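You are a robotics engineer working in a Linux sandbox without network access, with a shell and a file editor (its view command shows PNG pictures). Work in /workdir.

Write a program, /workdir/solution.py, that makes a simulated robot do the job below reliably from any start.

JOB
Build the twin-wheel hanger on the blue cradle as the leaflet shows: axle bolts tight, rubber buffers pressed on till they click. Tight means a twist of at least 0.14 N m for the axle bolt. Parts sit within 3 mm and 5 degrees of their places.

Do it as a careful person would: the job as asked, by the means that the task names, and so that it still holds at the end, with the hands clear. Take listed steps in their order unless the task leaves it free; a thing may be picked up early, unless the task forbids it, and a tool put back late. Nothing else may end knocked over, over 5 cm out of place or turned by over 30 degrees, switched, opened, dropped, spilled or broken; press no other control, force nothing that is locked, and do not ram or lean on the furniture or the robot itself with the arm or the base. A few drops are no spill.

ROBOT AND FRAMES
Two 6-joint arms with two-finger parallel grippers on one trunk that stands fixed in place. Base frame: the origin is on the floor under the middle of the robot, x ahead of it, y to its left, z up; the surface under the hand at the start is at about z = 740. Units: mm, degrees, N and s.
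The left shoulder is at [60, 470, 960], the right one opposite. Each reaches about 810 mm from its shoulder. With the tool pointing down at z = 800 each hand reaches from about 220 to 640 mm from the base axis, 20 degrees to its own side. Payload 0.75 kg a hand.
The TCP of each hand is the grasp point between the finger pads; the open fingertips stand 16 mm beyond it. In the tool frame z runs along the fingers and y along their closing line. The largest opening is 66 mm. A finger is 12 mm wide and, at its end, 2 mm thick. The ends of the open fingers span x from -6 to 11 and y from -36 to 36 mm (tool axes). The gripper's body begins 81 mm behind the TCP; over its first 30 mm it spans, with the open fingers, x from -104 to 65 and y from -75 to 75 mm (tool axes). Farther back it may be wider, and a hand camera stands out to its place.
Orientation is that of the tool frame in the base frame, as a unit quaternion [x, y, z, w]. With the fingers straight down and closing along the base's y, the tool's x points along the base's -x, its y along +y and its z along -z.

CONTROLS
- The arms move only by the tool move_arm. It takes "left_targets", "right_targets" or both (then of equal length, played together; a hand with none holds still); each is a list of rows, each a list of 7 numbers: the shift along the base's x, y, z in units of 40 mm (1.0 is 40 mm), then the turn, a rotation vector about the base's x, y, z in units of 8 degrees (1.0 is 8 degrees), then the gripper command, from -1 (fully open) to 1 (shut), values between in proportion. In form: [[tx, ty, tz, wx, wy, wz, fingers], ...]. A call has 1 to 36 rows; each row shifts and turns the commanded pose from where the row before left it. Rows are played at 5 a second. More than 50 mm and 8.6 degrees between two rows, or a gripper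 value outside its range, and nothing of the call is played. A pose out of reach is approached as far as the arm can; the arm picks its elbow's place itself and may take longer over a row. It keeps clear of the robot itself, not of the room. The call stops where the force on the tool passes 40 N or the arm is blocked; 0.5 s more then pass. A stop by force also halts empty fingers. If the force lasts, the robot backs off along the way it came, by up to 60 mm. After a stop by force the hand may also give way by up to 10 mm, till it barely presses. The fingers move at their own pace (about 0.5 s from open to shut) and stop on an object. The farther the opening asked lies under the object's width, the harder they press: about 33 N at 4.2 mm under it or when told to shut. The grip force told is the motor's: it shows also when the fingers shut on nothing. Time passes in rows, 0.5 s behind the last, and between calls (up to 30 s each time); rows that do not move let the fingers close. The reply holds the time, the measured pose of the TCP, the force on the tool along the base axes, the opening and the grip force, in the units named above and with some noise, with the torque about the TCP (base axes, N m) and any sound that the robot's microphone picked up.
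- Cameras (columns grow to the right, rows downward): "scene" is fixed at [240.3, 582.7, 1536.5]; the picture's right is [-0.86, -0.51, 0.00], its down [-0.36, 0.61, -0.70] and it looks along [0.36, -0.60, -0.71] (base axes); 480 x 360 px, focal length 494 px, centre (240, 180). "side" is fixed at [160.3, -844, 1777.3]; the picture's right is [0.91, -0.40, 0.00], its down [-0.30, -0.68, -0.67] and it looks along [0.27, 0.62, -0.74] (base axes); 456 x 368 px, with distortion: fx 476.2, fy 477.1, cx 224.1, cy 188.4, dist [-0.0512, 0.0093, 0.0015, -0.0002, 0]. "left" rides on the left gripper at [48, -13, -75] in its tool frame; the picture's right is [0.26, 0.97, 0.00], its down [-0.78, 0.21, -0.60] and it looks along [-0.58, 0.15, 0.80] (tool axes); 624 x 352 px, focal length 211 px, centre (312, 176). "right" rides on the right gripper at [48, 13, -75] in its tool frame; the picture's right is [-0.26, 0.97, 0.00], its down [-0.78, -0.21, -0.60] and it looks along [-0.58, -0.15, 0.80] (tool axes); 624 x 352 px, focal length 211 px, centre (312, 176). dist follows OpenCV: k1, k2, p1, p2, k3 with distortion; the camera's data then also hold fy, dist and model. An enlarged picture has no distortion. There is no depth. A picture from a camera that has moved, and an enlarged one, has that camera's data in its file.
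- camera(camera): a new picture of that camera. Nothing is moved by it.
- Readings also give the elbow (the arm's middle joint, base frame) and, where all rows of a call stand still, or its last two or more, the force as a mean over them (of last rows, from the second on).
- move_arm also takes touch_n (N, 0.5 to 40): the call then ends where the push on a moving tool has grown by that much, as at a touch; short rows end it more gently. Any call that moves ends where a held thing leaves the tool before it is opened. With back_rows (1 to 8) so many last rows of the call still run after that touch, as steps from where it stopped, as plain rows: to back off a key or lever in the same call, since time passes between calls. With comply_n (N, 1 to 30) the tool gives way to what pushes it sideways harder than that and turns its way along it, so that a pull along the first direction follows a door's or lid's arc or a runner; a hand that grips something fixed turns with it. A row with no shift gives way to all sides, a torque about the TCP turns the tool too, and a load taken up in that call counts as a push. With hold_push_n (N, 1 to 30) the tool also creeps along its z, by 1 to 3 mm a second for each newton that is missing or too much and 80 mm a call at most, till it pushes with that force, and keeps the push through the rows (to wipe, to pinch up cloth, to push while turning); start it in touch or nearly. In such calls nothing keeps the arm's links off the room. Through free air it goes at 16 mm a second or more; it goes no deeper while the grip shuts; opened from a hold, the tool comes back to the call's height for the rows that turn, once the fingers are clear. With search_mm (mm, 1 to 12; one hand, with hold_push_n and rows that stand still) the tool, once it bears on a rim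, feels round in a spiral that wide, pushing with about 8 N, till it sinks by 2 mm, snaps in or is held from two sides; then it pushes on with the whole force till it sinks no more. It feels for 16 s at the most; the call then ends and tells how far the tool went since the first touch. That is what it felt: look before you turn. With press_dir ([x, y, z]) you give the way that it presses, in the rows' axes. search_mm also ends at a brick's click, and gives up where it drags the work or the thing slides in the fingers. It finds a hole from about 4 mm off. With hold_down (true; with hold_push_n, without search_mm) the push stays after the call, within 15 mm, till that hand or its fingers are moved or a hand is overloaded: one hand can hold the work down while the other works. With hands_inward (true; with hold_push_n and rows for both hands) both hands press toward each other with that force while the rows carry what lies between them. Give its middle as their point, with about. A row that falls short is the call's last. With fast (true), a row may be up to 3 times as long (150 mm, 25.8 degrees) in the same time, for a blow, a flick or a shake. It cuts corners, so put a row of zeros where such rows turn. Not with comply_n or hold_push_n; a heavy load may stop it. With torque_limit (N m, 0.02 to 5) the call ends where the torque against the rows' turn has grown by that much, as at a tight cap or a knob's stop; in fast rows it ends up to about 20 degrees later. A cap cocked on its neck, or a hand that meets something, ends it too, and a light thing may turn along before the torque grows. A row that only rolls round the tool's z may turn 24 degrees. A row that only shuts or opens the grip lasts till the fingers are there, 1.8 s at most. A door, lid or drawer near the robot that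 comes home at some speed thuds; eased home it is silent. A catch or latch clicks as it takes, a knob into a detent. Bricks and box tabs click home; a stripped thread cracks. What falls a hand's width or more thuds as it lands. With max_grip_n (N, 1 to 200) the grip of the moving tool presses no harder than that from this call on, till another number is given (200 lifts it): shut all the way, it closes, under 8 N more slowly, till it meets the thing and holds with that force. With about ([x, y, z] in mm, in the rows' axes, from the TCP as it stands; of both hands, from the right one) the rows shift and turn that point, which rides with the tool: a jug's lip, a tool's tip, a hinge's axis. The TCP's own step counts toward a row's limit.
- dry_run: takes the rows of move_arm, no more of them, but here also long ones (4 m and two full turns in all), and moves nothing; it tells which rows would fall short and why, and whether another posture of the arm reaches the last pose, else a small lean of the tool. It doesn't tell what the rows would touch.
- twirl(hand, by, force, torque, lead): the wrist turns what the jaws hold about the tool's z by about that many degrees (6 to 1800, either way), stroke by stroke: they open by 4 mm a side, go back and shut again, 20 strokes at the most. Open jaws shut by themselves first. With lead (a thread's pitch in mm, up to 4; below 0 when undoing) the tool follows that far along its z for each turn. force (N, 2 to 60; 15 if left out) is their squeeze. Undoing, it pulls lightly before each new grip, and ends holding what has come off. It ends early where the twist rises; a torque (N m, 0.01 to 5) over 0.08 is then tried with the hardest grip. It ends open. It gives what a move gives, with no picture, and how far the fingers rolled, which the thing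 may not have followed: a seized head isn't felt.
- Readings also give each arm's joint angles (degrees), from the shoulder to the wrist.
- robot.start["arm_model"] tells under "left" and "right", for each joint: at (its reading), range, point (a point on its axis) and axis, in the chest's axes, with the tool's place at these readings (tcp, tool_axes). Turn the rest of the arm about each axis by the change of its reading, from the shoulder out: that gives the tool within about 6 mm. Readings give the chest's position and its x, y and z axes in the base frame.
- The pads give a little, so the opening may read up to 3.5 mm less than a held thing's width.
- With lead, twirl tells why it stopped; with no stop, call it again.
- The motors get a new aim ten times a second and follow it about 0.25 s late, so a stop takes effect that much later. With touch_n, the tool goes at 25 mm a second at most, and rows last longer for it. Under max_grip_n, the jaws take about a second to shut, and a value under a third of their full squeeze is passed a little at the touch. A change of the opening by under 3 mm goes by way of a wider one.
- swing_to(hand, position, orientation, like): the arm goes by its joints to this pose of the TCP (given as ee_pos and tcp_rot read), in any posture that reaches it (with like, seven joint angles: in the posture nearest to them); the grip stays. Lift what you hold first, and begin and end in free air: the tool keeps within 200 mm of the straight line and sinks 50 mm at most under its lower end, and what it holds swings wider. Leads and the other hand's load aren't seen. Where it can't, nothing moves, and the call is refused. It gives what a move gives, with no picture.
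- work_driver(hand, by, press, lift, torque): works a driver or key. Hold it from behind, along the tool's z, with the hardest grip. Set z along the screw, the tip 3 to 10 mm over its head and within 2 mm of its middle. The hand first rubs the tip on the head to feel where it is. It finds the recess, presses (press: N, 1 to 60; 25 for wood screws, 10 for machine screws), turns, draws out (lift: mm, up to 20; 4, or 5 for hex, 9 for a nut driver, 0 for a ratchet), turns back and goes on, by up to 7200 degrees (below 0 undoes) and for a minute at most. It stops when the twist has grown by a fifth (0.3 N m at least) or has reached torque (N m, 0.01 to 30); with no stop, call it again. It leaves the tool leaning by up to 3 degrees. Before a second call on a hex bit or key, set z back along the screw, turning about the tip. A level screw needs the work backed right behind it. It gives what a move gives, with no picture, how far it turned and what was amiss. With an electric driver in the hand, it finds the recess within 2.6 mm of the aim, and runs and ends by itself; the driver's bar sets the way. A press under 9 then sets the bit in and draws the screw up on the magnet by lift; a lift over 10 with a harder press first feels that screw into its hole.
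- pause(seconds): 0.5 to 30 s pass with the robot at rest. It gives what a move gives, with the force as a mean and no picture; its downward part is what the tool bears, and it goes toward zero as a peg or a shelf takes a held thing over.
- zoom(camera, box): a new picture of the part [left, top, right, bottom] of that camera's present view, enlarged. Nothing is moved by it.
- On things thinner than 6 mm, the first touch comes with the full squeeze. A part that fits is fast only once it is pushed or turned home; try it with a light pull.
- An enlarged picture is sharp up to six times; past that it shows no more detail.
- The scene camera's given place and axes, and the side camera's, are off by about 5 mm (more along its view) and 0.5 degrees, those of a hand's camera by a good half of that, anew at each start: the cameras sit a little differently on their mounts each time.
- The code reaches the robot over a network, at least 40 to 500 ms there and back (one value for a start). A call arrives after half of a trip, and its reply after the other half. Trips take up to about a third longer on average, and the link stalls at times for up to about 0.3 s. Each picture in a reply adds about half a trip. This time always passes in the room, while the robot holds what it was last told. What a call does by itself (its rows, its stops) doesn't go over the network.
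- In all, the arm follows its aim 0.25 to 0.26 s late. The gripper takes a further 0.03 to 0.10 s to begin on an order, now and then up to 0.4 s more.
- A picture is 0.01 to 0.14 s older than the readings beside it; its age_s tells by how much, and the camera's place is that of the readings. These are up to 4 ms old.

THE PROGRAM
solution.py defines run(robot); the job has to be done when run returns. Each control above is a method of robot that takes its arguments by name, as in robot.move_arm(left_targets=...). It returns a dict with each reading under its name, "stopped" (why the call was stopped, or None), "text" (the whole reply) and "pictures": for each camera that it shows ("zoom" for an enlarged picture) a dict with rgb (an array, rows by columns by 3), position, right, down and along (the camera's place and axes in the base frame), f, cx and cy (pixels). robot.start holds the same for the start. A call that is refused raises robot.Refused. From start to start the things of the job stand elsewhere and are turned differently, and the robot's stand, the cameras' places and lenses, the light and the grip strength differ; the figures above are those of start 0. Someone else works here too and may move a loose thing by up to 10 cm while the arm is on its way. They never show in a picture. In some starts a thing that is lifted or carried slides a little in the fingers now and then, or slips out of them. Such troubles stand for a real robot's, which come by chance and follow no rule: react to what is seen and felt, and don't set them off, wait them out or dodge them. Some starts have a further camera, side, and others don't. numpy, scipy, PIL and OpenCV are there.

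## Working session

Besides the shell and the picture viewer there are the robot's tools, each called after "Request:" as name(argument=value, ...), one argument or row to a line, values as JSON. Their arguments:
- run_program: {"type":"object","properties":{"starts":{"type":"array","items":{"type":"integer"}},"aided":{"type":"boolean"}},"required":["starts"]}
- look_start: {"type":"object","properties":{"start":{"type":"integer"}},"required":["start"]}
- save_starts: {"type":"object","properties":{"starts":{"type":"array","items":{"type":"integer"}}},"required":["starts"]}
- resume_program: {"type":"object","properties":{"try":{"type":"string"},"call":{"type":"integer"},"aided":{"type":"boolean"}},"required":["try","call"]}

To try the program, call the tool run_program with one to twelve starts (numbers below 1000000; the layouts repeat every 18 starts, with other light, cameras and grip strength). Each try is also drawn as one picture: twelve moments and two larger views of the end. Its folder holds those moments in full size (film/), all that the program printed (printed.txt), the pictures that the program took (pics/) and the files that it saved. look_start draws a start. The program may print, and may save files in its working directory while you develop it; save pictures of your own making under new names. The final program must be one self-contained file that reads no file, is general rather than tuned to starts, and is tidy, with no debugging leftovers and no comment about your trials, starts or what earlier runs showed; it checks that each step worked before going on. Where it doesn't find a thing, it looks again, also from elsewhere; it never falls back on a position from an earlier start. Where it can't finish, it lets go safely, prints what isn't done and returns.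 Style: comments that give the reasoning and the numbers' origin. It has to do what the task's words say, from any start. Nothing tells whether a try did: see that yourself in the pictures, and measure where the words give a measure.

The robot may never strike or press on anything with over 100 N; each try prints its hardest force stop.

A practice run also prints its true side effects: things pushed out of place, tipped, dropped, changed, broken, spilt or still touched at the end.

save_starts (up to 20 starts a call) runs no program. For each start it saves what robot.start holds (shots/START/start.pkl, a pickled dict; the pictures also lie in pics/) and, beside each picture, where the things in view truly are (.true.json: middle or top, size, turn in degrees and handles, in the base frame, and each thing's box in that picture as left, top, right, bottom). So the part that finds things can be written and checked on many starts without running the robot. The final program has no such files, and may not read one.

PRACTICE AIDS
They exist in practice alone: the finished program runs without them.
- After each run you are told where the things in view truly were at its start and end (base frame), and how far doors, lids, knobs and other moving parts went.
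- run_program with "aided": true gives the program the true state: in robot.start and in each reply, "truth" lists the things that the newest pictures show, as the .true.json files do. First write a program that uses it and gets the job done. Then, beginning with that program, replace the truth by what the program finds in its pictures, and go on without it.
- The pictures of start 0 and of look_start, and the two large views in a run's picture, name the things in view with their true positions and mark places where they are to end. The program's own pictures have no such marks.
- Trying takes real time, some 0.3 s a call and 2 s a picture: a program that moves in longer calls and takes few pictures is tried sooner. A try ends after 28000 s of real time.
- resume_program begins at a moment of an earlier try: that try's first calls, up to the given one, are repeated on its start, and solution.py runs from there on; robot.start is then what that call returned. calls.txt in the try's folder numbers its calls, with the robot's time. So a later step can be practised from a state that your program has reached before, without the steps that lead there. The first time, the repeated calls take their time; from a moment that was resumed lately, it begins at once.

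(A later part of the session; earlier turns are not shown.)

```bash
cd /workdir && cat src/j_job.py; cat dev/mo.py dev/t22.py dev/dbg.py dev/lab.py
```

```text
# ----------------------------------------------------------------------------------------------
# The job, in the leaflet's order
# ----------------------------------------------------------------------------------------------

class Job(Hands):
    def __init__(self, robot):
        super().__init__(robot)
        self.obstacles = []     # where the fingertips met something that was not seen
        self.steps = {'find the cradle': self.begin, 'put the frame on its pins': self.place_frame}
        for actions in ([('slide in the {} wheel', self.place_wheel)], [('put in the {} bush', self.place_bush)],
                        [('lay on the {} washer', self.place_washer)],
                        [('put in the {} bolt', self.place_bolt), ('tighten the {} bolt', self.tighten)],
                        [('press on the {} buffer', self.place_buffer)]):
            for name, side in SIDES.items():
                self.steps.update({words.format(name): partial(action, side) for words, action in actions})

    def choose(self, name, side):
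        """The part that is in a hand already, or else the one nearest to its seat."""
        for arm in self.arms:
            if arm.part and arm.part.name == name:
                return arm.part
            if arm.part:
                self.put_away(arm)
        self.search(name)
        parts = [part for part in self.loose if part.name == name]
        if not parts:
            raise Trouble(f'no {name} is to be found')
        return min(parts, key=lambda part: norm(part.p - self.seat(name, side)[:3, 3]))

    def inspect(self, arm, thing, seat):
        """Rises and looks at a thing that was let go at its seat; gives how far it is off (mm)."""
        self.rise(arm)
        thing.T = seat()
        self.locate(arm, thing, seat)
        note(thing.name, 'off', thing.p - seat()[:3, 3])
        return thing.p - seat()[:3, 3]

    def accept(self, part):
        self.loose.remove(part)
        self.built.append(part)

    @contextmanager
    def relying_on(self, part, arm):
        """If a grip fails for the second time at what is done within, this part may have been pushed from its place."""
        try:
            yield
        except Trouble:
            if arm.troubles:
                self.built.remove(part)
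                self.loose.append(part)
            raise

    def place_frame(self):
        """The frame is lifted onto the cradle by its tail. That grip has neither the reach nor the room to set
        it on the pins, so it is wheeled there by a fork."""
        frame, seat = self.frame, self.cradle.T @ FRAME_SEAT
        for _ in range(10):
            self.search('frame')
            if frame.T is None:
                raise Trouble('the frame is not to be found')
            at_pins = app(frame.T @ inv(FRAME_SEAT), PIVOT) - app(self.cradle.T, PIVOT)
            note('frame', frame.p - seat[:3, 3], rotvec(frame.T[:3, :3]), at_pins)
            if frame.held:
                self.put_away(next(arm for arm in self.arms if arm.part))
            elif norm(at_pins[:2]) < 2 and max(frame.p[2] - seat[2, 3], at_pins[2]) < 2.5 and norm(rotvec(frame.T[:3, :3])) < 3:
                frame.T = level(frame.T, seat[2, 3])
                self.built.append(frame)
                return
            elif self.on_cradle(frame.T):
                self.wheel_frame(seat, True)
            elif self.plan_lift(frame.T, 2):
                self.lift_frame()
            else:
                self.look_over_frame()
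                if not self.plan_lift(frame.T, 2):
                    self.wheel_frame(self.place_to_lift_from(), False)
        raise Trouble('the frame does not get onto its pins')

    def on_cradle(self, T):
        return (abs(app(inv(self.cradle.T) @ T, [*FRAME_WEIGHT_AT, 0])[:2]) < [90, 122]).all()

    def look_at_frame(self, arm):
        view = self.locate(arm, self.frame)
        if not self.on_cradle(self.frame.T):
            self.measure_rest(view)

    def look_over_frame(self):
        ways = self.room(self.frame).reaches(self.arms, self.frame, self.frame.T)
        if not ways:
            raise Trouble('the frame is out of reach')
        arm, key = min(ways, key=lambda key: ways[key][0])
        self.use(arm)
        self.travel(arm, raised(ways[arm, key][1], 70), FULLY_OPEN)
        self.look_at_frame(arm)

    def plan_lift(self, T, gap):
        """The easiest arm and grip to take the frame from a pose to the cradle, with this gap round the fingers."""
        room, options = self.room(self.frame), []
        for grip in map(tail_grip, (15, 20, 25, 30)):
            sweep = [app(T @ pose([-back, 0, 0]) @ grip, hand_points(opening)[0]) for back, opening in ((6, 46), (0, 46), (0, 38))]
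            if room.gap(np.vstack(sweep), self.frame) > gap and all(norm(app(T @ grip, TIP) - spot) > 10 for spot in self.obstacles):
                options += [(strain(arm, T @ grip) + room.crowding(T @ grip, 46, self.frame) + strain(arm, stage @ grip), arm, grip)
                            for arm in self.arms for stage in self.stages(self.frame)]
        best = min(options, key=lambda option: option[0], default=[np.inf])
        return best[1:] if best[0] < 20 else None

    def place_to_lift_from(self):
        """The nearest pose on the wooden rest that leaves room for the fingers under the tail."""
        steps = np.r_[np.arange(-36, 37, 6), np.arange(48, 200, 16), -np.arange(48, 200, 16)]
        moves = product(steps, steps, (0, 15, -15, 30, -30), (6.5, 4))
        for x, y, turn, gap in sorted(moves, key=lambda move: norm(move[:2]) + 2 * abs(move[2]) - 8 * move[3]):
            T = level(self.frame.T, BENCH) @ pose([x, y, 0]) @ about([-30, 0, 0], rz(turn))
            if abs(self.floor(app(T, self.frame.underside), self.frame).max() - BENCH - REST_TOP) < 1:      # on the rest and on nothing else
                T = self.frame_at_rest(T)
                if self.plan_lift(T, gap):
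                    note('shift', x, y, turn, gap)
                    return T
        raise Trouble('there is no way to get the fingers under the frame')

    def lift_frame(self):
        frame, over = self.frame, None
        for _ in range(3):
            plan = self.plan_lift(frame.T, 2) or self.plan_lift(frame.T, 0.5)
            if not plan:
                return
            arm, grip = plan
            behind = frame.T @ pose([-5, 0, 0]) @ grip
            if over is not None and arm is over[0] and (abs(pose_error(behind, over[1])) < 11).all():
                break
            over = arm, behind
            self.use(arm)
            self.travel(arm, raised(behind, HOVER + 15), FULLY_OPEN)
            self.look_at_frame(arm)
        note('lift', arm.side[0], round(angle(grip[:3, 2], -UP)))
        if self.descend(arm, behind, 46, 14) > 2:
            self.obstacles.append(app(frame.T @ grip, TIP))
            raise Trouble('the fingers do not get down beside the tail of the frame')
        # The fingers push the frame ahead of them, before and after they have centred it, to be sure of the touch.
        for ahead in (2.5, 4.5):
            arm.set_fingers(41)
            for _ in range(3):
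                arm.nudge(frame.T @ pose([ahead, 0, 0]) @ grip, TIP)
            arm.set_fingers(0, max_grip_n=HARDEST)
        frame.T, start = arm.T @ inv(grip), arm.T
        if not 33 < arm.width < 38:
            raise Trouble('the grip on the frame failed')
        self.take_hold(arm, frame, inv(grip))
        try:
            self.rise(arm, 14)
            self.measure_hold(arm, (frame.middle, frame.radius))
            note('hold', pose_error(inv(arm.in_hand), grip, TIP))
            if norm(rotvec((arm.in_hand @ grip)[:3, :3])) > 5:
                raise Trouble('the frame tips in the fingers')
        except Trouble:
            arm.in_hand = inv(grip)
            arm.follow(arm.line(start), 4, push=0)
            self.let_go(arm)
            arm.follow(arm.line(behind), 4, push=0)
            raise

    def wheel_frame(self, goal, onto_pins):
        """Moves the frame like a barrow: a fork is lifted, and the far end of the crossbar slides along, so that
        the grip bears no twist. On the cradle the tail is lifted 7 mm over the pins. On the bench it goes higher,
        or it would drag the rest along."""
        frame, room = self.frame, self.room(self.frame)
        floor, high = (BENCH + CRADLE_TOP, 17) if self.on_cradle(goal) else (BENCH, 36)

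        def tilted(T, side, height=high):
            return level(T, floor) @ about([0, -118 * side, 0], rx(side * height / 118 / RAD))

        def ways(T):
            drag = {side: max(-self.rest.gap(app(tilted(T, side), frame.underside)), 0) if self.rest.T is not None else 0 for side in (1, -1)}
            return {(arm, key): [(cost + strain(arm, tilted(T, key[1][0]) @ inv(T) @ tool)) / 2 + drag[key[1][0]]]
                    for (arm, key), (cost, tool, *_) in room.reaches(self.arms, frame, T).items()}

        here = ways(frame.T)
        cost, arm, key = best_carry(here, ways(goal))
        if cost > 25:       # half the turn, for now
            goal, onto_pins = self.frame_at_rest(goal @ pose(R=rz(heading((inv(goal) @ frame.T)[:, 0]) / 2))), False
            cost, arm, key = best_carry(here, ways(goal))
        if cost == np.inf:
            raise Trouble('the frame is out of reach')
        note('wheel', arm.side[0], key, round(cost, 1))
        self.pick(arm, key, frame)
        tool = lambda T, height=high: tilted(T, key[1][0], height) @ inv(arm.in_hand)
        try:
            arm.load *= 0.7
            up = tool(frame.T)
            arm.follow([*arm.line(up), *arm.line(tool(goal), up)], 8, push=0)
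            if onto_pins:
                for height in (16, 13):
                    self.measure_hold(arm, (frame.middle, frame.radius))
                    arm.settle(tool(goal, height), self.lead_point(arm), 0.7, 5)
                left = arm.lower(tool(goal, 0), self.lead_point(arm), 1.5, 10, PIN_TOP - 4, 25, partial(tool, goal))
                note('left', round(left, 1))
                arm.relax()
            else:
                arm.follow(arm.line(goal @ inv(arm.in_hand)), 5, push=arm.load)
        finally:
            self.let_go(arm)
        self.rise(arm)
        frame.T = goal
        self.look_at_frame(arm)

    def place_wheel(self, side):
        """The wheel is set on the wooden pad, which is as high as the frame's plate, and slid into the fork."""
        wheel, seat = self.choose('wheel', side), lambda: self.seat('wheel', side)
        in_fork = not wheel.held and norm(wheel.p - seat()[:3, 3]) < SLIDE - 5
        arm = self.fetch(wheel, seat(), not in_fork)
        if not in_fork:
            goal = self.bring(arm, lambda: seat() @ pose([-SLIDE, 0, 0]), planned=seat())
            arm.lower(raised(goal, -3), self.lead_point(arm), 1.5, 7)
        centred = lambda: pose([*(seat()[:2, 3] - wheel.p[:2]), 0]) @ arm.T
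        try:
            arm.follow(arm.line(centred()), 6, push=1.5)
            self.measure_hold(arm, (wheel.middle, 40))
            arm.settle(centred(), self.lead_point(arm), 0.4, 6)
        finally:        # lifted from under the fork, it would take the frame along
            self.let_go(arm)
        if norm(self.inspect(arm, wheel, seat)[:2]) > 1.5:      # the chamfer of its bore takes up 2.6 mm
            raise Trouble('the wheel is not under the hole of its fork')
        self.accept(wheel)

    def place_bush(self, side):
        """The bush falls the last 3.5 mm, as the fingertips reach under its flange."""
        if not self.seated('wheel', side):
            self.place_wheel(side)
        bush, seat = self.choose('bush', side), lambda: self.seat('bush', side)
        if bush.held or norm(bush.p - seat()[:3, 3]) > 3:
            entry = FORK_TOP - PLATE - 3.5
            arm = self.fetch(bush, raised(seat(), 3.5))
            goal = self.bring(arm, lambda: raised(seat(), 3.5), entry, watched=True)
            self.insert(arm, entry, (goal, 5.5))
            with self.relying_on(self.seated('wheel', side), arm):      # its tip pushes the wheel into line
                left = arm.lower(goal, self.lead_point(arm), 1.5, 9, entry - 10)
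                note('bush left', round(left, 1))
                if left > entry - 10:
                    raise Trouble('the bush does not go into the wheel')
            self.let_go(arm)
            if norm(self.inspect(arm, bush, seat)) > 3:
                raise Trouble('the bush is not home')
        bush.T = level(bush.T, seat()[2, 3])
        self.accept(bush)

    def place_washer(self, side):
        """A washer is as wide as the flange under it: a light squeeze on both brings them into line."""
        washer, bush = self.choose('washer', side), self.seated('bush', side)
        seat = lambda: pose([*app(bush.T, 27 * UP)[:2], self.seat('washer', side)[2, 3]])
        tips_at = lambda height: raised(goal, seat()[2, 3] + height - self.fingertip_height(arm, goal))
        off = washer.p - seat()[:3, 3]
        if washer.held or norm(off) > 8:
            arm = self.fetch(washer, seat())
            goal = self.bring(arm, seat, 2.0)
            arm.lower(tips_at(0.5), self.lead_point(arm), 1.0, 6)
            arm.settle(tips_at(0.5), self.lead_point(arm), 0.6, 3)
            self.let_go(arm, 4)
            arm.lower(tips_at(-2.5), TIP, 1.5, 8)
        else:       # it lies off the middle: the fingers have to close along that line
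            poses = [(10 * (1 - (T[:2, 1] @ unit(off[:2])) ** 2), T) for key, _, poses in grips(washer, seat()) if key[1] == 'top' for _, T in poses]
            (_, goal, opening), arm = min(((self.room().easiest(arm, poses, 26, washer), arm) for arm in self.arms), key=lambda way: way[0][0])
            if goal is None:
                raise Trouble('the washer is out of reach')
            self.use(arm)
            self.travel(arm, raised(goal, HOVER), FULLY_OPEN)
            self.locate(arm, washer)
            self.descend(arm, tips_at(-2.5), opening)
        arm.set_fingers(0, max_grip_n=6)
        self.let_go(arm)
        if norm(self.inspect(arm, washer, seat)[:2]) > 1.6:      # the bush's chamfer takes up 1.8 mm
            raise Trouble('the washer is not in line with its bush')
        self.accept(washer)

    def place_bolt(self, side):
        """The tip is aimed at the washer's hole, and from there on at the thread."""
        loose = lambda: raised(self.seat('bolt', side), THREAD)
        if 'bolt' in self.missing() and self.lost_at is not None and norm((self.lost_at - loose()[:3, 3])[:2]) < 15:
            bolt = Part('bolt')     # it may have fallen into its hole
            bolt.T = loose()
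            if self.find_standing(self.go_to_bolt(bolt)[0], bolt, side) is not None:
                return self.built.append(bolt)
        if not self.seated('washer', side):
            self.place_washer(side)
        bolt, washer = self.choose('bolt', side), self.seated('washer', side)
        arm = self.fetch(bolt, raised(loose(), 14))
< truncated lines 287-362 >
...m.width < 23:
                    raise Trouble('the fingers have lost the head of the bolt')
                idle, azimuth, flats = np.median(twists), azimuth - step, min(flats, arm.width)
                twists.append(arm.twist)
                if min(twists[-2:]) > idle + 0.2 or (arm.width > flats + 0.9 and arm.twist > idle + 0.004 * arm.squeeze):
                    note('tight', stroke, arm.width, idle, twists[-5:], arm.squeeze)
                    self.let_go(arm, 6)
                    self.rise(arm)
                    height = self.find_standing(arm, bolt, side)
                    if height is None or height > THREAD / 2 + 0.3:
                        raise Trouble('the bolt is stiff, but its head is not seen on the washer')
                    return
            arm.follow(arc(first - 60, first), 40, 34, True)
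            start = first
        raise Trouble('the bolt does not get tight')

    def place_buffer(self, side):
        """Only the click tells that a buffer is home: without it, it stands just 1 mm higher. It takes some 7 N."""
        buffer, seat = self.choose('buffer', side), lambda: self.seat('buffer', side)
        entry, clicked = STUD_TOP - PLATE, lambda: any(arm.clicked for arm in self.arms)
        on_stud = not buffer.held and norm(buffer.p - seat()[:3, 3]) < entry
        if not on_stud:
            for arm in self.arms:
                arm.clicked = False
        if not clicked():
            upright = on_stud and angle(buffer.T[:3, 2], UP) < 8      # one that sits cocked is lifted off first
            arm = self.fetch(buffer, seat(), not on_stud)
            if not upright:
                goal = self.bring(arm, seat, entry, watched=True)
                if arm.lower(raised(goal, entry - 5), self.lead_point(arm), 1.0, 10, 2, 35) > 2.5:
                    raise Trouble('the buffer does not go onto its stud')
            try:
                arm.set_fingers(0, max_grip_n=25)
                for push in (4, 6, 9, 12, 16, 20):
                    down = np.clip(buffer.p[2] - seat()[2, 3], 0, 3.5) + 0.5
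                    arm.follow(arm.line(raised(arm.T, -down)), 2, push=push)
                    if clicked():
                        break
                note('buffer', arm.clicked, push, buffer.p - seat()[:3, 3])
                arm.relax()
                # The bolts have turned the frame to the end of its play; the buffer is a handle to set it straight.
                straighten = about(app(self.cradle.T, PIVOT), rz(-heading(self.frame.T[:, 0])))
                arm.settle(straighten @ arm.T, TIP, 1.0, 6)
                for thing in self.built:
                    thing.T = straighten @ thing.T
            finally:        # pulled up, it would take the frame along
                self.let_go(arm)
            if norm(self.inspect(arm, buffer, seat)) > 3 or not clicked():
                raise Trouble('the buffer has not clicked home')
            note('yaw', heading(self.frame.T[:, 0]))
        self.accept(buffer)


def run(robot):
    job, troubles = Job(robot), (Trouble, robot.Refused, np.linalg.LinAlgError)
    left, tries = list(job.steps), 0
    while left and tries < 10:
        try:
            if tries and job.cradle.T is not None:
                job.recover()
            job.steps[left[0]]()
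            mark(job, left[0])
            left, tries = left[1:], 0
        except troubles as trouble:
            print(f'{left[0]}: {trouble}')
            tries += 1
    for arm in job.arms:
        for action in ([lambda arm: job.recover()] if left else []) + [lambda arm: arm.part and job.put_away(arm), job.park]:
            try:
                action(arm)
            except troubles as trouble:
                print(trouble)
    print('Not done: ' + '; '.join(left) if left else 'The hanger is built.')
def match_outline(view, part, places, reach):
    """Poses of a part within reach of some places, leaning any way, by how much of its outline lies on edges.

    The outline is drawn for each tilt against the line of sight, turned in steps and slid over the picture."""
    picture, step = view.pictures[-1], 0.8
    slide, margin = int(reach / step), int(part.radius * 1.25 / step) + 1
    steps = np.arange(-slide - margin, slide + margin + 1) * step
    planes = [pose(place, turn_onto(UP, view.p - place)) for place in places]
    distance = np.mean([norm(view.p - place) for place in places])
    smooth = cv2.GaussianBlur(picture.tones * np.float32([1, 0.5, 0.5]), (0, 0), 0.4 * step * picture.f / distance)
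    edges = []      # for each place and each of eight directions, how clear an edge runs that way
    for plane in planes:
        uv = view.project(app(plane, np.stack(np.meshgrid(steps, steps, [0.0]), -1)[:, :, 0]), picture)
        dy, dx = np.gradient(picture.sample(smooth, uv), axis=(0, 1))
        across = np.array([abs(dy * np.cos(a) - dx * np.sin(a)).max(-1) for a in np.arange(8) * np.pi / 8])
        clear = across ** 2 / (across ** 2 + 0.04 ** 2) * (across / (across.max(0) + 1e-6)) ** 6 * picture.shows(uv)
        clear = [cv2.dilate(np.float32(c), np.ones((3, 3))) for c in clear]
        edges.append([c - 0.5 * cv2.GaussianBlur(c, (0, 0), 5 / step) for c in clear])
    edges, found, eye, n = np.int16(200 * np.array(edges)), [], distance * UP, 2 * slide + 1
    for tilt, spin in product(range(0, 70, 11) if part.name == 'washer' else range(0, 181, 15), (0, 30) if part.name == 'bolt' else [0]):
        drawn = Body('', part.shapes, part.hiding, pose(R=ry(tilt) @ rz(spin)) @ pose(-part.centre))
        X, D, _ = drawn.outline(eye, 3)
        seen = cast([drawn], eye, unit(X - eye))[0] > norm(X - eye, axis=1) - 1
        X, runs = X[seen] * distance / (distance - X[seen, 2:]), np.degrees(np.arctan2(D[seen, 1], D[seen, 0]))
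        for turn in np.linspace(0, 360, max(round(2.4 * part.radius * np.sin(tilt * RAD)), 1), endpoint=False):
            cells = np.rint(X @ rz(turn)[:2].T / step).astype(int) + margin
            score = sum(edges[:, way, i:i + n, j:j + n] for (j, i), way in zip(cells, np.rint((runs + turn) / 22.5).astype(int) % 8))
            k, i, j = np.unravel_index(score.argmax(), score.shape)
            found.append((score.max() / 200 / (len(X) + 10), planes[k] @ pose([(j - slide) * step, (i - slide) * step, 0], rz(turn)) @ drawn.T))
    best = []
    for score, T in sorted(found, key=lambda pair: -pair[0]):
        if len(best) < 6 and all(norm(app(T, part.centre) - app(other, part.centre)) > 8 + 12 * (len(places) > 1) or (len(places) == 1 and angle(T[:3, 2], other[:3, 2]) > 25) for _, other in best):
            best.append((score, T))
    return best
exec(open('/workdir/dev/t21.py').read().split("for c in cases")[0])
def touching(B,part,T,eye):
    down=app(T,part.centre)-eye
    shifts=np.outer(BENCH+np.arange(70,0,-1)-app(T,part.centre)[2],down/down[2])
    X=app(T,np.vstack([circle(z*UP,r,6)[0] for z,r in part.rims]))+shifts[:,None]
    touch=(X[...,2]<B.floor(X)).mean(1)>0.06
    return pose(shifts[touch.argmax() if touch.any() else -1])@T
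def tryit(B,v,name,place,X=None):
    part=Part(name); out=[]
    for s,T in match_outline(v,part,[place],16)[:4]:
        part.T=touching(B,part,T,v.p)
        fr=Freedom(part,[1.2,1.2,6,8,8,6],pose(part.middle,turn_onto(UP,v.p-part.middle)))
        sh,n=fit(v,[part],[fr],B.known)[part]
        out.append((sh,n,s,part.middle,angle(part.T[:3,2],UP),has_colour(v,part,B.known)))
    return sorted(out,key=lambda o:-o[0]-o[2])
if __name__=='__main__' and len(sys.argv)>1:
  for c in cases:
    if c['name'] not in sys.argv[1].split(',') or not c['zoom']: continue
    if len(sys.argv)>2 and c['X'][2]<748 and c['name']=='bolt': continue
    v=viewof(c['run'],c['e']); v.pictures.append(picof(c['run'],c['zoom'])); v.mask_fingers(v.pictures[-1]); t0=time.time()
    B=bench(c['e']['bodies']+c['e']['scene']); place=c['X']+[*rng.normal(size=2)*5,0]
    R=tryit(B,v,c['name'],place); dt=time.time()-t0
    print(c['run'][-3:],c['zoom'],c['name'][0],'t',c['tilt'],'z',int(c['X'][2]),f'{dt:.1f}s',' | '.join(f'{sh:.2f}/{n} {s:.2f} {norm((m-c["X"])[:2]):.0f},{(m-c["X"])[2]:.0f} t{t:.0f}{"" if ok else " COL"}' for sh,n,s,m,t,ok in R[:2]))


# ---- dev only ----
import pickle,time,traceback
LOG=[]; TM={}
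class Spy:
    def __init__(s,r): s.r=r; s.n=0; s.start=r.start; s.Refused=r.Refused; s.truth=None; s.time=0
    def __getattr__(s,name):
        def call(**k):
            s.n+=1; t0=time.time(); o=getattr(s.r,name)(**k); TM[name]=TM.get(name,0)+time.time()-t0; s.time=o.get('time',s.time)
            for p in o.get('pictures',{}).values(): p['call']=s.n
            if o.get('truth'): s.truth=o['truth']; LOG.append(dict(kind='truth',n=s.n,truth=o['truth']))
            if name=='move_arm' or name=='pause':
                t=o['text']; sd='left' if 'left_targets' in k else 'right'
                LOG.append(dict(kind='move',n=s.n,side=sd,text=t,time=o['time'],pos=o[sd+'_ee_pos'],rot=o[sd+'_tcp_rot'],F=o[sd+'_wrist_force'],M=o[sd+'_moment'],w=o[sd+'_gripper_width'],stopped=o['stopped']))
            return o
        return call
_pinit=Picture.__init__
def _p(self,d): _pinit(self,d); self.call=d.get('call')
Picture.__init__=_p
_fit=fit
def _bd(b): return dict(name=b.name,T=b.T.copy(),held=b.held)
def fit(views,bodies,freedoms,scene=(),coarse=True):
    import sys
    V=views if isinstance(views,list) else [views]; before=[b.T.copy() for b in bodies]; T0=V[-1].T.copy()
    r=_fit(views,bodies,freedoms,scene,coarse)
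    for v in V: LOG.append(dict(kind='fit',by=sys._getframe(1).f_code.co_name,n=SPY.n,calls=[p.call for p in v.pictures],T=v.T.copy(),T0=T0,fingers=[f.T.copy() for f in v.fingers],before=before,
        bodies=[_bd(b) for b in bodies],scene=[_bd(b) for b in scene if b not in bodies],res=[r[b] for b in bodies],moved=[f.moved for f in freedoms],sd=[np.sqrt(np.diag(f.doubt)) for f in freedoms],grey=getattr(v,'grey',None)))
    return r
_play=Arm.play
def _pl(self,*a,**k):
    import sys
    try: return _play(self,*a,**k)
    finally: LOG.append(dict(kind='play',by=sys._getframe(1).f_code.co_name+'<'+sys._getframe(2).f_code.co_name,n=SPY.n,side=self.side,T=self.T,q=self.q.copy(),aim=self.aim,way=self.way.copy(),part=None if self.part is None else self.part.T.copy(),w=self.width))
Arm.play=_pl
def dump(J):
    A=[{k:(v.copy() if hasattr(v,'copy') else v) for k,v in a.__dict__.items() if k not in('robot','part')} for a in J.arms]
    return dict(arms=A,fixed=[b.T for b in (J.cradle,J.frame,J.board,J.rest)],loose=[_bd(b) for b in J.loose],built=[_bd(b) for b in J.built],lost=J.lost_at,wood=J.wood)
def restore(J,S):
    for a,d in zip(J.arms,S['arms']): a.__dict__.update(dict(clicked=False,held_width=0,**{}),**d)
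    for b,T in zip((J.cradle,J.frame,J.board,J.rest),S['fixed']): b.T=T
    def mk(d):
        if d['name']=='frame': return J.frame
        p=Part(d['name']); p.T=d['T']; return p
    J.loose=[mk(d) for d in S['loose']]; J.built=[mk(d) for d in S['built']]; J.lost_at=S.get('lost')
def resumed(robot,run,name):
    m=[e for e in pickle.load(open(f'/workdir/runs/{run}/log.pkl','rb')) if e['kind']=='mark' and e['name']==name][-1]
    init=Arm.__init__; Arm.__init__=lambda s,r,side: s.__dict__.update(robot=r,part=None)
    J=Job(robot); Arm.__init__=init; restore(J,m['state']); robot.n=m['n']
    return J
def go_on(robot,run,name,last=None):
    """the real run from a mark on"""
    global Job
    J=resumed(robot,run,name); K=list(J.steps); K=K[K.index(name)+1:K.index(last)+1 if last else None]
    J.steps={k:J.steps[k] for k in K}; Job=lambda r:J; _run(robot)
def mark(J,name): LOG.append(dict(kind='mark',name=name,n=SPY.n,time=SPY.time,state=dump(J)))
def note(*a):
    if a[0]=='left':
        LIMIT.append(0)
        if len(LIMIT)>5: raise RuntimeError('too many barrow moves')
    t=' '.join(str(x) for x in a).replace('np.float64',''); LOG.append(dict(kind='note',n=SPY.n,text=t))
_run=run; _print=print
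LIMIT=[7]
def print(*a):
    _pr(*a); LIMIT[0]-=1
    if LIMIT[0]==0: raise RuntimeError('too many troubles')
def _pr(*a): _print(SPY.n,*[str(x).replace('; the commanded pose is now the measured one','')[:(50 if str(x).startswith('Not done') else 130)] for x in a]); LOG.append(dict(kind='note',n=SPY.n,text='!! '+' '.join(map(str,a))))
def run(robot):
    global SPY
    SPY=Spy(robot); np.set_printoptions(precision=1,suppress=True,linewidth=200); t=time.time()
    try: dev(SPY)
    except Exception: _pr(' < '.join(f'{f.name}:{f.lineno}' for f in traceback.extract_tb(__import__('sys').exc_info()[2])[::-1]),traceback.format_exc().strip().split('\n')[-1])
    finally:
        pickle.dump(LOG,open('log.pkl','wb')); _pr('calls',SPY.n,'sim',round(SPY.time),'real',round(time.time()-t))
def upto(robot,last):
    global Job
    J=Job(robot); K=list(J.steps); J.steps={k:J.steps[k] for k in K[:K.index(last)+1]}; Job=lambda r:J; _run(robot)
import itertools
def dev(robot):
    rng=np.random.default_rng(int(abs(robot.start['pictures']['scene']['position'][0])*100)); LIMIT[0]=60
    todo=['wheel','bush','washer','bolt','buffer']*2; travel=Bench.travel; lookouts=Bench.lookouts
    def tr(self,arm,goal,opening=None):
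        if arm.part and arm.part.name in todo and rng.random()<0.8:
            todo.remove(arm.part.name); real=arm.robot
            class R:
                def move_arm(s,**k):
                    key=arm.side+'_targets'; rows=k[key]; i=int(rng.uniform(0.15,1)*len(rows)); rows=[list(r) for r in rows[:i+2]]
                    for r in rows[i:]: r[6]=1-2*min(arm.width+12,66)/66
                    arm.robot=real; arm.take(real.move_arm(**{key:rows})); note('DROP',arm.part.name,arm.part.middle); arm.set_fingers(0); real.pause(seconds=1.5)
                    raise Trouble('DROP')
            arm.robot=R()
        travel(self,arm,goal,opening)
    Bench.travel=tr
    J=Job(robot); skip=set()
    for step,action in J.steps.items():
        if 'tighten' in step or any(s in step for s in skip): continue
        if 'wheel' in step: Bench.lookouts=lambda s,a,near=None: itertools.islice(lookouts(s,a,near),7)
        tries=0; none=0; again=False
        while tries<6 and none<1:
            try:
                if again: J.recover()
                action(); mark(J,step); break
            except (Trouble,robot.Refused,np.linalg.LinAlgError) as t:
                again=True
                if str(t)!='DROP': print(step.split('the ')[-1]+':',t); tries+=1; none+='to be found' in str(t)
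        else:
            if 'frame' in step or 'cradle' in step: return
            side,name=step.split()[-2:]; note('SKIP',step)
            try:
                J.recover()
                for a in J.arms:
                    if a.part: J.put_away(a)
            except Trouble: return
            if name=='wheel': p=Part('wheel'); p.T=J.seat('wheel',SIDES[side]); J.built.append(p)
            if name=='bush': skip|={side+' washer',side+' bolt'}
            if name=='washer': skip|={side+' bolt'}
    for a in J.arms: J.park(a)
```

```bash
cd /workdir && sed -n 280,368p src/j_job.py; cat dev/t20.py dev/t21.py dev/t23.py dev/lib.py dev/srch.py
```

```text
            bolt.T = loose()
            if self.find_standing(self.go_to_bolt(bolt)[0], bolt, side) is not None:
                return self.built.append(bolt)
        if not self.seated('washer', side):
            self.place_washer(side)
        bolt, washer = self.choose('bolt', side), self.seated('washer', side)
        arm = self.fetch(bolt, raised(loose(), 14))
        entry = SEATS['washer'] + washer.height - SEATS['bolt'] - THREAD
        goal = self.bring(arm, lambda: pose([*washer.p[:2], loose()[2, 3]]), entry, watched=True, beside=washer)
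        on_axle = self.tool_for(arm, loose(), goal)
        with self.relying_on(washer, arm):
            self.insert(arm, entry, (goal, 3.5), (on_axle, 9))
        arm.lower(raised(on_axle, max(washer.p[2] + 4 - self.fingertip_height(arm, on_axle), 1)), self.lead_point(arm), 2.0, 8, patience=5)
        note('bolt in', bolt.p - loose()[:3, 3])
        self.let_go(arm)
        self.rise(arm)
        bolt.T = loose()
        if self.find_standing(arm, bolt, side) is None:
            self.forget(bolt)
            raise Trouble('the bolt is not seen standing in its bush')
        self.accept(bolt)

    def find_standing(self, arm, bolt, side):
        """Measures a bolt that stands in its bush; gives its height over its seat, or None if it is not there.
        The second look is from a little higher, where it glints differently."""
        was = bolt.T
        for again in (False, True):
            if again:
                self.step_back(arm)
            view = self.sight(arm, (app(self.seat('bolt', side), (bolt.grip + 2) * UP), 22))
            seat, start, options = self.seat('bolt', side), view.T, []
            for height, yaw in product((0.5, THREAD), (0, 20, 40)):
                bolt.T, view.T = raised(seat, height) @ pose(R=rz(yaw)), start
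                tilt = 0.6 + height / 6
                freedom = Freedom(bolt, [0.8, 0.8, 1.5, tilt, tilt, 7], pose(app(self.frame.T, [0, side * AXLE_Y, FORK_TOP])))
                options.append((fit(view, [bolt], [freedom, Freedom(view, view.doubt)], self.known)[bolt][0] - height / 300, bolt.T))
            share, bolt.T = max(options, key=lambda option: option[0])
            note('stands', round(share, 2), bolt.p - seat[:3, 3])
            if share > 0.45:
                return bolt.p[2] - seat[2, 3]
        bolt.T = was

    def go_to_bolt(self, bolt):
        """Takes a hand over a bolt that stands; gives the arm, the lean and the first azimuth with which a stroke
        of 60 degrees round it is easiest."""
        room, options = self.room(), []
        for arm, lean, first in product(self.arms, range(10, 55, 5), range(-90, 150, 10)):
            poses = [head_grip(bolt, lean, first - turn) for turn in (0, 30, 60)]
            cost = sum(strain(arm, T) for T in poses)
            if cost < np.inf:
                options.append((cost + sum(room.crowding(T, 34, bolt) for T in poses), arm, lean, first))
        cost, arm, lean, first = min(options, key=lambda option: option[0], default=[np.inf] * 4)
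        if cost == np.inf:
            raise Trouble('the bolt is out of reach')
        note('turn', arm.side[0], lean, first, round(cost, 1))
        self.use(arm)
        self.travel(arm, raised(head_grip(bolt, lean, first - 30), HOVER), FULLY_OPEN)
        return arm, lean, first

    def tighten(self, side):
        """The leaning hand swings round the bolt in strokes of 60 degrees, from one pair of flats to the next.

        Once the bolt is tight, the head's corners prise the fingers apart. Against the hardest grip that takes
        about 0.3 N m, twice what is asked, and the thread bears it."""
        bolt = self.seated('bolt', side)
        arm, lean, first = self.go_to_bolt(bolt)
        tool = partial(head_grip, bolt, lean)
        arc = lambda start, end: [arm.joints(tool(azimuth)) for azimuth in np.linspace(start, end, 13)[1:]]
        height = self.find_standing(arm, bolt, side)
        if height is None:
            raise Trouble('the head of the bolt is not to be made out')
        start = first - (first - heading(bolt.T[:, 0]) - 30) % 60       # here the fingers face two flats
        arm.follow(arm.line(raised(tool(start), HOVER)))
        self.descend(arm, tool(start), 34)
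        arm.set_fingers(0, max_grip_n=HARDEST)
        flats, twists = 18.6, [0.0, 0.0]        # the flats are 19 mm apart, and the pads give
        for stroke in range(28):
            # Near its seat the bolt is felt in short steps, so that the fingers never ride over the corners.
            near, azimuth = min(height, THREAD) - stroke * PITCH / 6 < 1.3, start
            while azimuth > first - 60:
                step = 60 if not near else 15 if twists[-1] < np.median(twists) + 0.07 and arm.width < flats + 0.3 else 6
                arm.follow(arc(azimuth, max(azimuth - step, first - 60)), 40, 0, bool(azimuth == start), push=2)
                if not 15 < arm.width < 23:
                    raise Trouble('the fingers have lost the head of the bolt')
                idle, azimuth, flats = np.median(twists), azimuth - step, min(flats, arm.width)
                twists.append(arm.twist)
                if min(twists[-2:]) > idle + 0.2 or (arm.width > flats + 0.9 and arm.twist > idle + 0.004 * arm.squeeze):
                    note('tight', stroke, arm.width, idle, twists[-5:], arm.squeeze)
                    self.let_go(arm, 6)
# collects test cases: (run, fit entry, zoom call, name, true centre, true tilt)
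exec(open('/workdir/dev/lost.py').read().split("if __name__")[0])
cases=[]
for run in sorted(glob.glob('/workdir/runs/032*')):
    L=loadlog(run); N=[e for e in L if e['kind']=='note']
    if not [e for e in L if e['kind']=='mark' and 'frame' in e['name']]: continue
    off=offset(L)
    for i,d in enumerate(N):
        if not d['text'].startswith('DROP'): continue
        name=d['text'].split()[1]
        if name=='wheel': continue
        try: t=lostpart(L,name,d['n'])
        except IndexError: continue
        nxt=[x['n'] for x in N[i+1:] if x['text'].startswith((name+' l',name+' r',name+' N','SKIP'))][:1]
        X=t['centre']+off; lost=np.array([float(x) for x in d['text'].split('[')[1][:-1].split()])
        for e in L:
            if e['kind']=='fit' and e['by']=='orient' and nxt and d['n']<=e['n']<=nxt[0]:
                v=viewof(run,e); p=v.pictures[0]; best=None
                if not (p.shows(v.project(X),10) and app(inv(v.T),X)[2]>0): continue
                for c in range(e['calls'][0]+1,e['calls'][0]+14):
                    try: z=picof(run,c)
                    except KeyError: break
                    if z.f<p.f*1.05: break
                    if (abs(v.project(X,z)-z.size/2)<z.size*0.3).all(): best=c; break
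                cases.append(dict(run=run,e=e,zoom=best,name=name,X=X,tilt=t['tilt'],drop=d['n'],lost=lost))
pickle.dump(cases,open('/workdir/dev/cases.pkl','wb')); print(len(cases),sum(c['zoom'] is not None for c in cases))
exec(open('/workdir/dev/srch.py').read().split("run=glob")[0]); exec('def bench'+open('/workdir/dev/srch.py').read().split("def bench")[1].split('class FakeArm')[0])
exec(open('/workdir/dev/mo.py').read())
cases=pickle.load(open('/workdir/dev/cases.pkl','rb')); rng=np.random.default_rng(0)
for c in cases:
    if c['name'] not in sys.argv[1].split(',') or not c['zoom']: continue
    v=viewof(c['run'],c['e']); v.pictures.append(picof(c['run'],c['zoom'])); v.mask_fingers(v.pictures[-1]); part=Part(c['name']); t0=time.time()
    place=c['X']+[*rng.normal(size=2)*5,0]; R=match_outline(v,part,[place],16); dt=time.time()-t0
    def err(T): d=app(T,part.centre)-c['X']; u=unit(c['X']-v.p); return norm(d-u*(d@u))
    print(c['run'][-3:],c['zoom'],c['name'],'t',c['tilt'],'z',c['X'][2],f'{dt:.1f}s',' | '.join(f'{s:.2f} {err(T):.0f}mm t{angle(T[:3,2],UP):.0f}' for s,T in R[:4]))
arg=__import__('sys').argv[1]; __import__('sys').argv[1:]=[]
exec(open('/workdir/dev/t22.py').read())
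for c in cases:
    if c['name']!=arg: continue
    v=viewof(c['run'],c['e']); t0=time.time(); B=bench(c['e']['bodies']+c['e']['scene']); part=Part(arg)
    P=np.array([(c['lost'][0]+x,c['lost'][1]+y,BENCH+16) for x in range(-120,121,60) for y in range(-120,121,60)])
    R=match_outline(v,part,P,32); dt=time.time()-t0
    def err(T): d=app(T,part.centre)-c['X']; u=unit(c['X']-v.p); return norm(d-u*(d@u))
    print(c['run'][-3:],c['e']['n'],'t',c['tilt'],'z',int(c['X'][2]),'d',int(norm((c['X']-c['lost'])[:2])),int(norm(c['X']-v.p)),f'{dt:.1f}s',' '.join(f'{s:.2f}{"*" if err(T)<8 else ""}' for s,T in R))
import glob as _g
for _f in sorted(_g.glob('/workdir/src/[a-y]_*.py')): exec(compile(open(_f).read(),_f,'exec'))
import json,pickle,glob,sys,time
np.set_printoptions(precision=2,suppress=True,linewidth=200)
def loadpic(png):
    d=json.load(open(png[:-4]+'.json')); d['rgb']=cv2.imread(png)[:,:,::-1].copy(); return d
def overlay(view,pic,bodies,scene=(),s=1):
    im=cv2.resize(pic.rgb,None,fx=s,fy=s,interpolation=cv2.INTER_CUBIC).copy()
    for b in bodies:
        e=Edges(view,pic,b,list(bodies)+list(scene))
        if not len(e): continue
        pl,cl=e.peaks(3); ok=((abs(pl)<1.3)&(cl>.25)).any(1)
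        for (u,v),k in zip(e.uv*s,ok): cv2.circle(im,(int(u),int(v)),0 if s==1 else 1,(0,255,0) if k else (255,0,255),-1)
    return im
def sheet(ims,cols,out='/workdir/dev/m.png',scale=1):
    w=max(i.shape[1] for i in ims);h=max(i.shape[0] for i in ims)
    M=np.zeros(((len(ims)+cols-1)//cols*h,w*cols,3),np.uint8)
    for k,i in enumerate(ims): M[k//cols*h:k//cols*h+i.shape[0],k%cols*w:k%cols*w+i.shape[1]]=i
    if scale!=1: M=cv2.resize(M,None,fx=scale,fy=scale,interpolation=cv2.INTER_AREA)
    cv2.imwrite(out,M[:,:,::-1])
def mkbody(d):
    n=d['name']
    if n=='finger':
        mkbody.k=1-getattr(mkbody,'k',1); b=make_fingers(0,np.eye(4))[mkbody.k]; b.T=d['T'].copy(); return b
    b={'cradle':make_cradle,'frame':make_frame,'board':make_board,'rest':make_rest}.get(n,lambda:Part(n))(); b.T=d['T'].copy(); b.held=d.get('held',False); return b
def picof(run,call):
    return Picture(loadpic(picfile(run,call)))
@lru_cache
def _picmap(run):
    calls=[int(l.split()[0]) for l in open(run+'/calls.txt') if len(l.split())>3 and l.split()[0].isdigit() and l.split()[3] in('camera','zoom')]
    files=sorted((f for f in glob.glob(run+'/pics/*.png') if not f.split('/')[-1].startswith('000')),key=lambda f:int(f.split('/')[-1].split('_')[0]))
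    return dict(zip(calls[::-1],files[::-1]))
def picfile(run,call): return _picmap(run)[call]
def viewof(run,e):
    ps=[picof(run,c) for c in e['calls']]; v=View(ps[0],e['T'].copy()); v.pictures=ps; v.grey=e['grey']
    v.fingers=[Body('finger',f.shapes,f.hiding,T) for f,T in zip(make_fingers(0,np.eye(4)),e['fingers'])]
    for p in ps:
        if v.fingers: v.mask_fingers(p)
    return v
def crop(im,uv,r,size=200):
    u,v=map(int,uv); r=int(r); p=cv2.copyMakeBorder(im,r,r,r,r,cv2.BORDER_CONSTANT); u=min(max(u,0),im.shape[1]); v=min(max(v,0),im.shape[0])
    return cv2.resize(p[v:v+2*r,u:u+2*r],(size,size),interpolation=cv2.INTER_AREA if 2*r>size else cv2.INTER_CUBIC)
def label(im,t): 
    im=im.copy(); cv2.putText(im,str(t),(2,11),0,.4,(255,255,0),1); return im
def loadlog(run): return pickle.load(open(run+'/log.pkl','rb'))
# offline search: srch.py RUN name from to  -> replays the lookouts of a run with the zooms that exist
exec(open('/workdir/dev/lib.py').read())
note=lambda *a:print('      ',*a)
run=glob.glob('/workdir/runs/'+sys.argv[1])[0]; name=sys.argv[2]; a,b=int(sys.argv[3]),int(sys.argv[4]); L=loadlog(run)
def bench(S):
    B=Bench.__new__(Bench); B.cradle,B.frame,B.rest,B.board=make_cradle(),make_frame(),make_rest(),make_board(); B.loose=[];B.built=[];B.mistaken=[]
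    for d in S:
        if d['name'] in('cradle','frame','rest','board'): getattr(B,d['name']).T=d['T']
    B.built=[B.frame]
    for d in S:
        if d['name'] in PART_NAMES:
            p=mkbody(d); (B.built if any(norm(p.p-B.seat(p.name,s)[:3,3])<5 for s in(1,-1)) else B.loose).append(p)
    return B
class FakeArm:
    def enlarge(s,view,centre,radius):
        wide=view.pictures[0]; uv=view.project(centre); best=None
        for c in range(wide.call+1,wide.call+14):
            try: p=picof(run,c)
            except KeyError: break
            if p.f<wide.f*1.05: break
            u=view.project(centre,p); d=norm((u-p.size/2)/p.size)
            if d<0.25 and (best is None or d<best[0]): best=d,p
        if best: view.pictures.append(best[1]); view.mask_fingers(best[1])
        else: print('       (no zoom)')
tr=None
for e in L:
    if e['kind']=='truth': tr=e['truth']
    if e['kind']=='fit' and e['by']=='orient' and a<=e['n']<=b:
        v=viewof(run,e); v.pictures[0].call=e['calls'][0]; B=bench(e['bodies']+e['scene']); B.lost_at=np.array([480,0,812.]); t0=time.time()
        print(e['n'],v.p,[(t['centre'],t['tilt']) for t in tr if name in t['name']],'known',[p.middle for p in B.loose+B.built if p.name==name])
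        B.scan(FakeArm(),v,[name]); print('       time',round(time.time()-t0,1))
```

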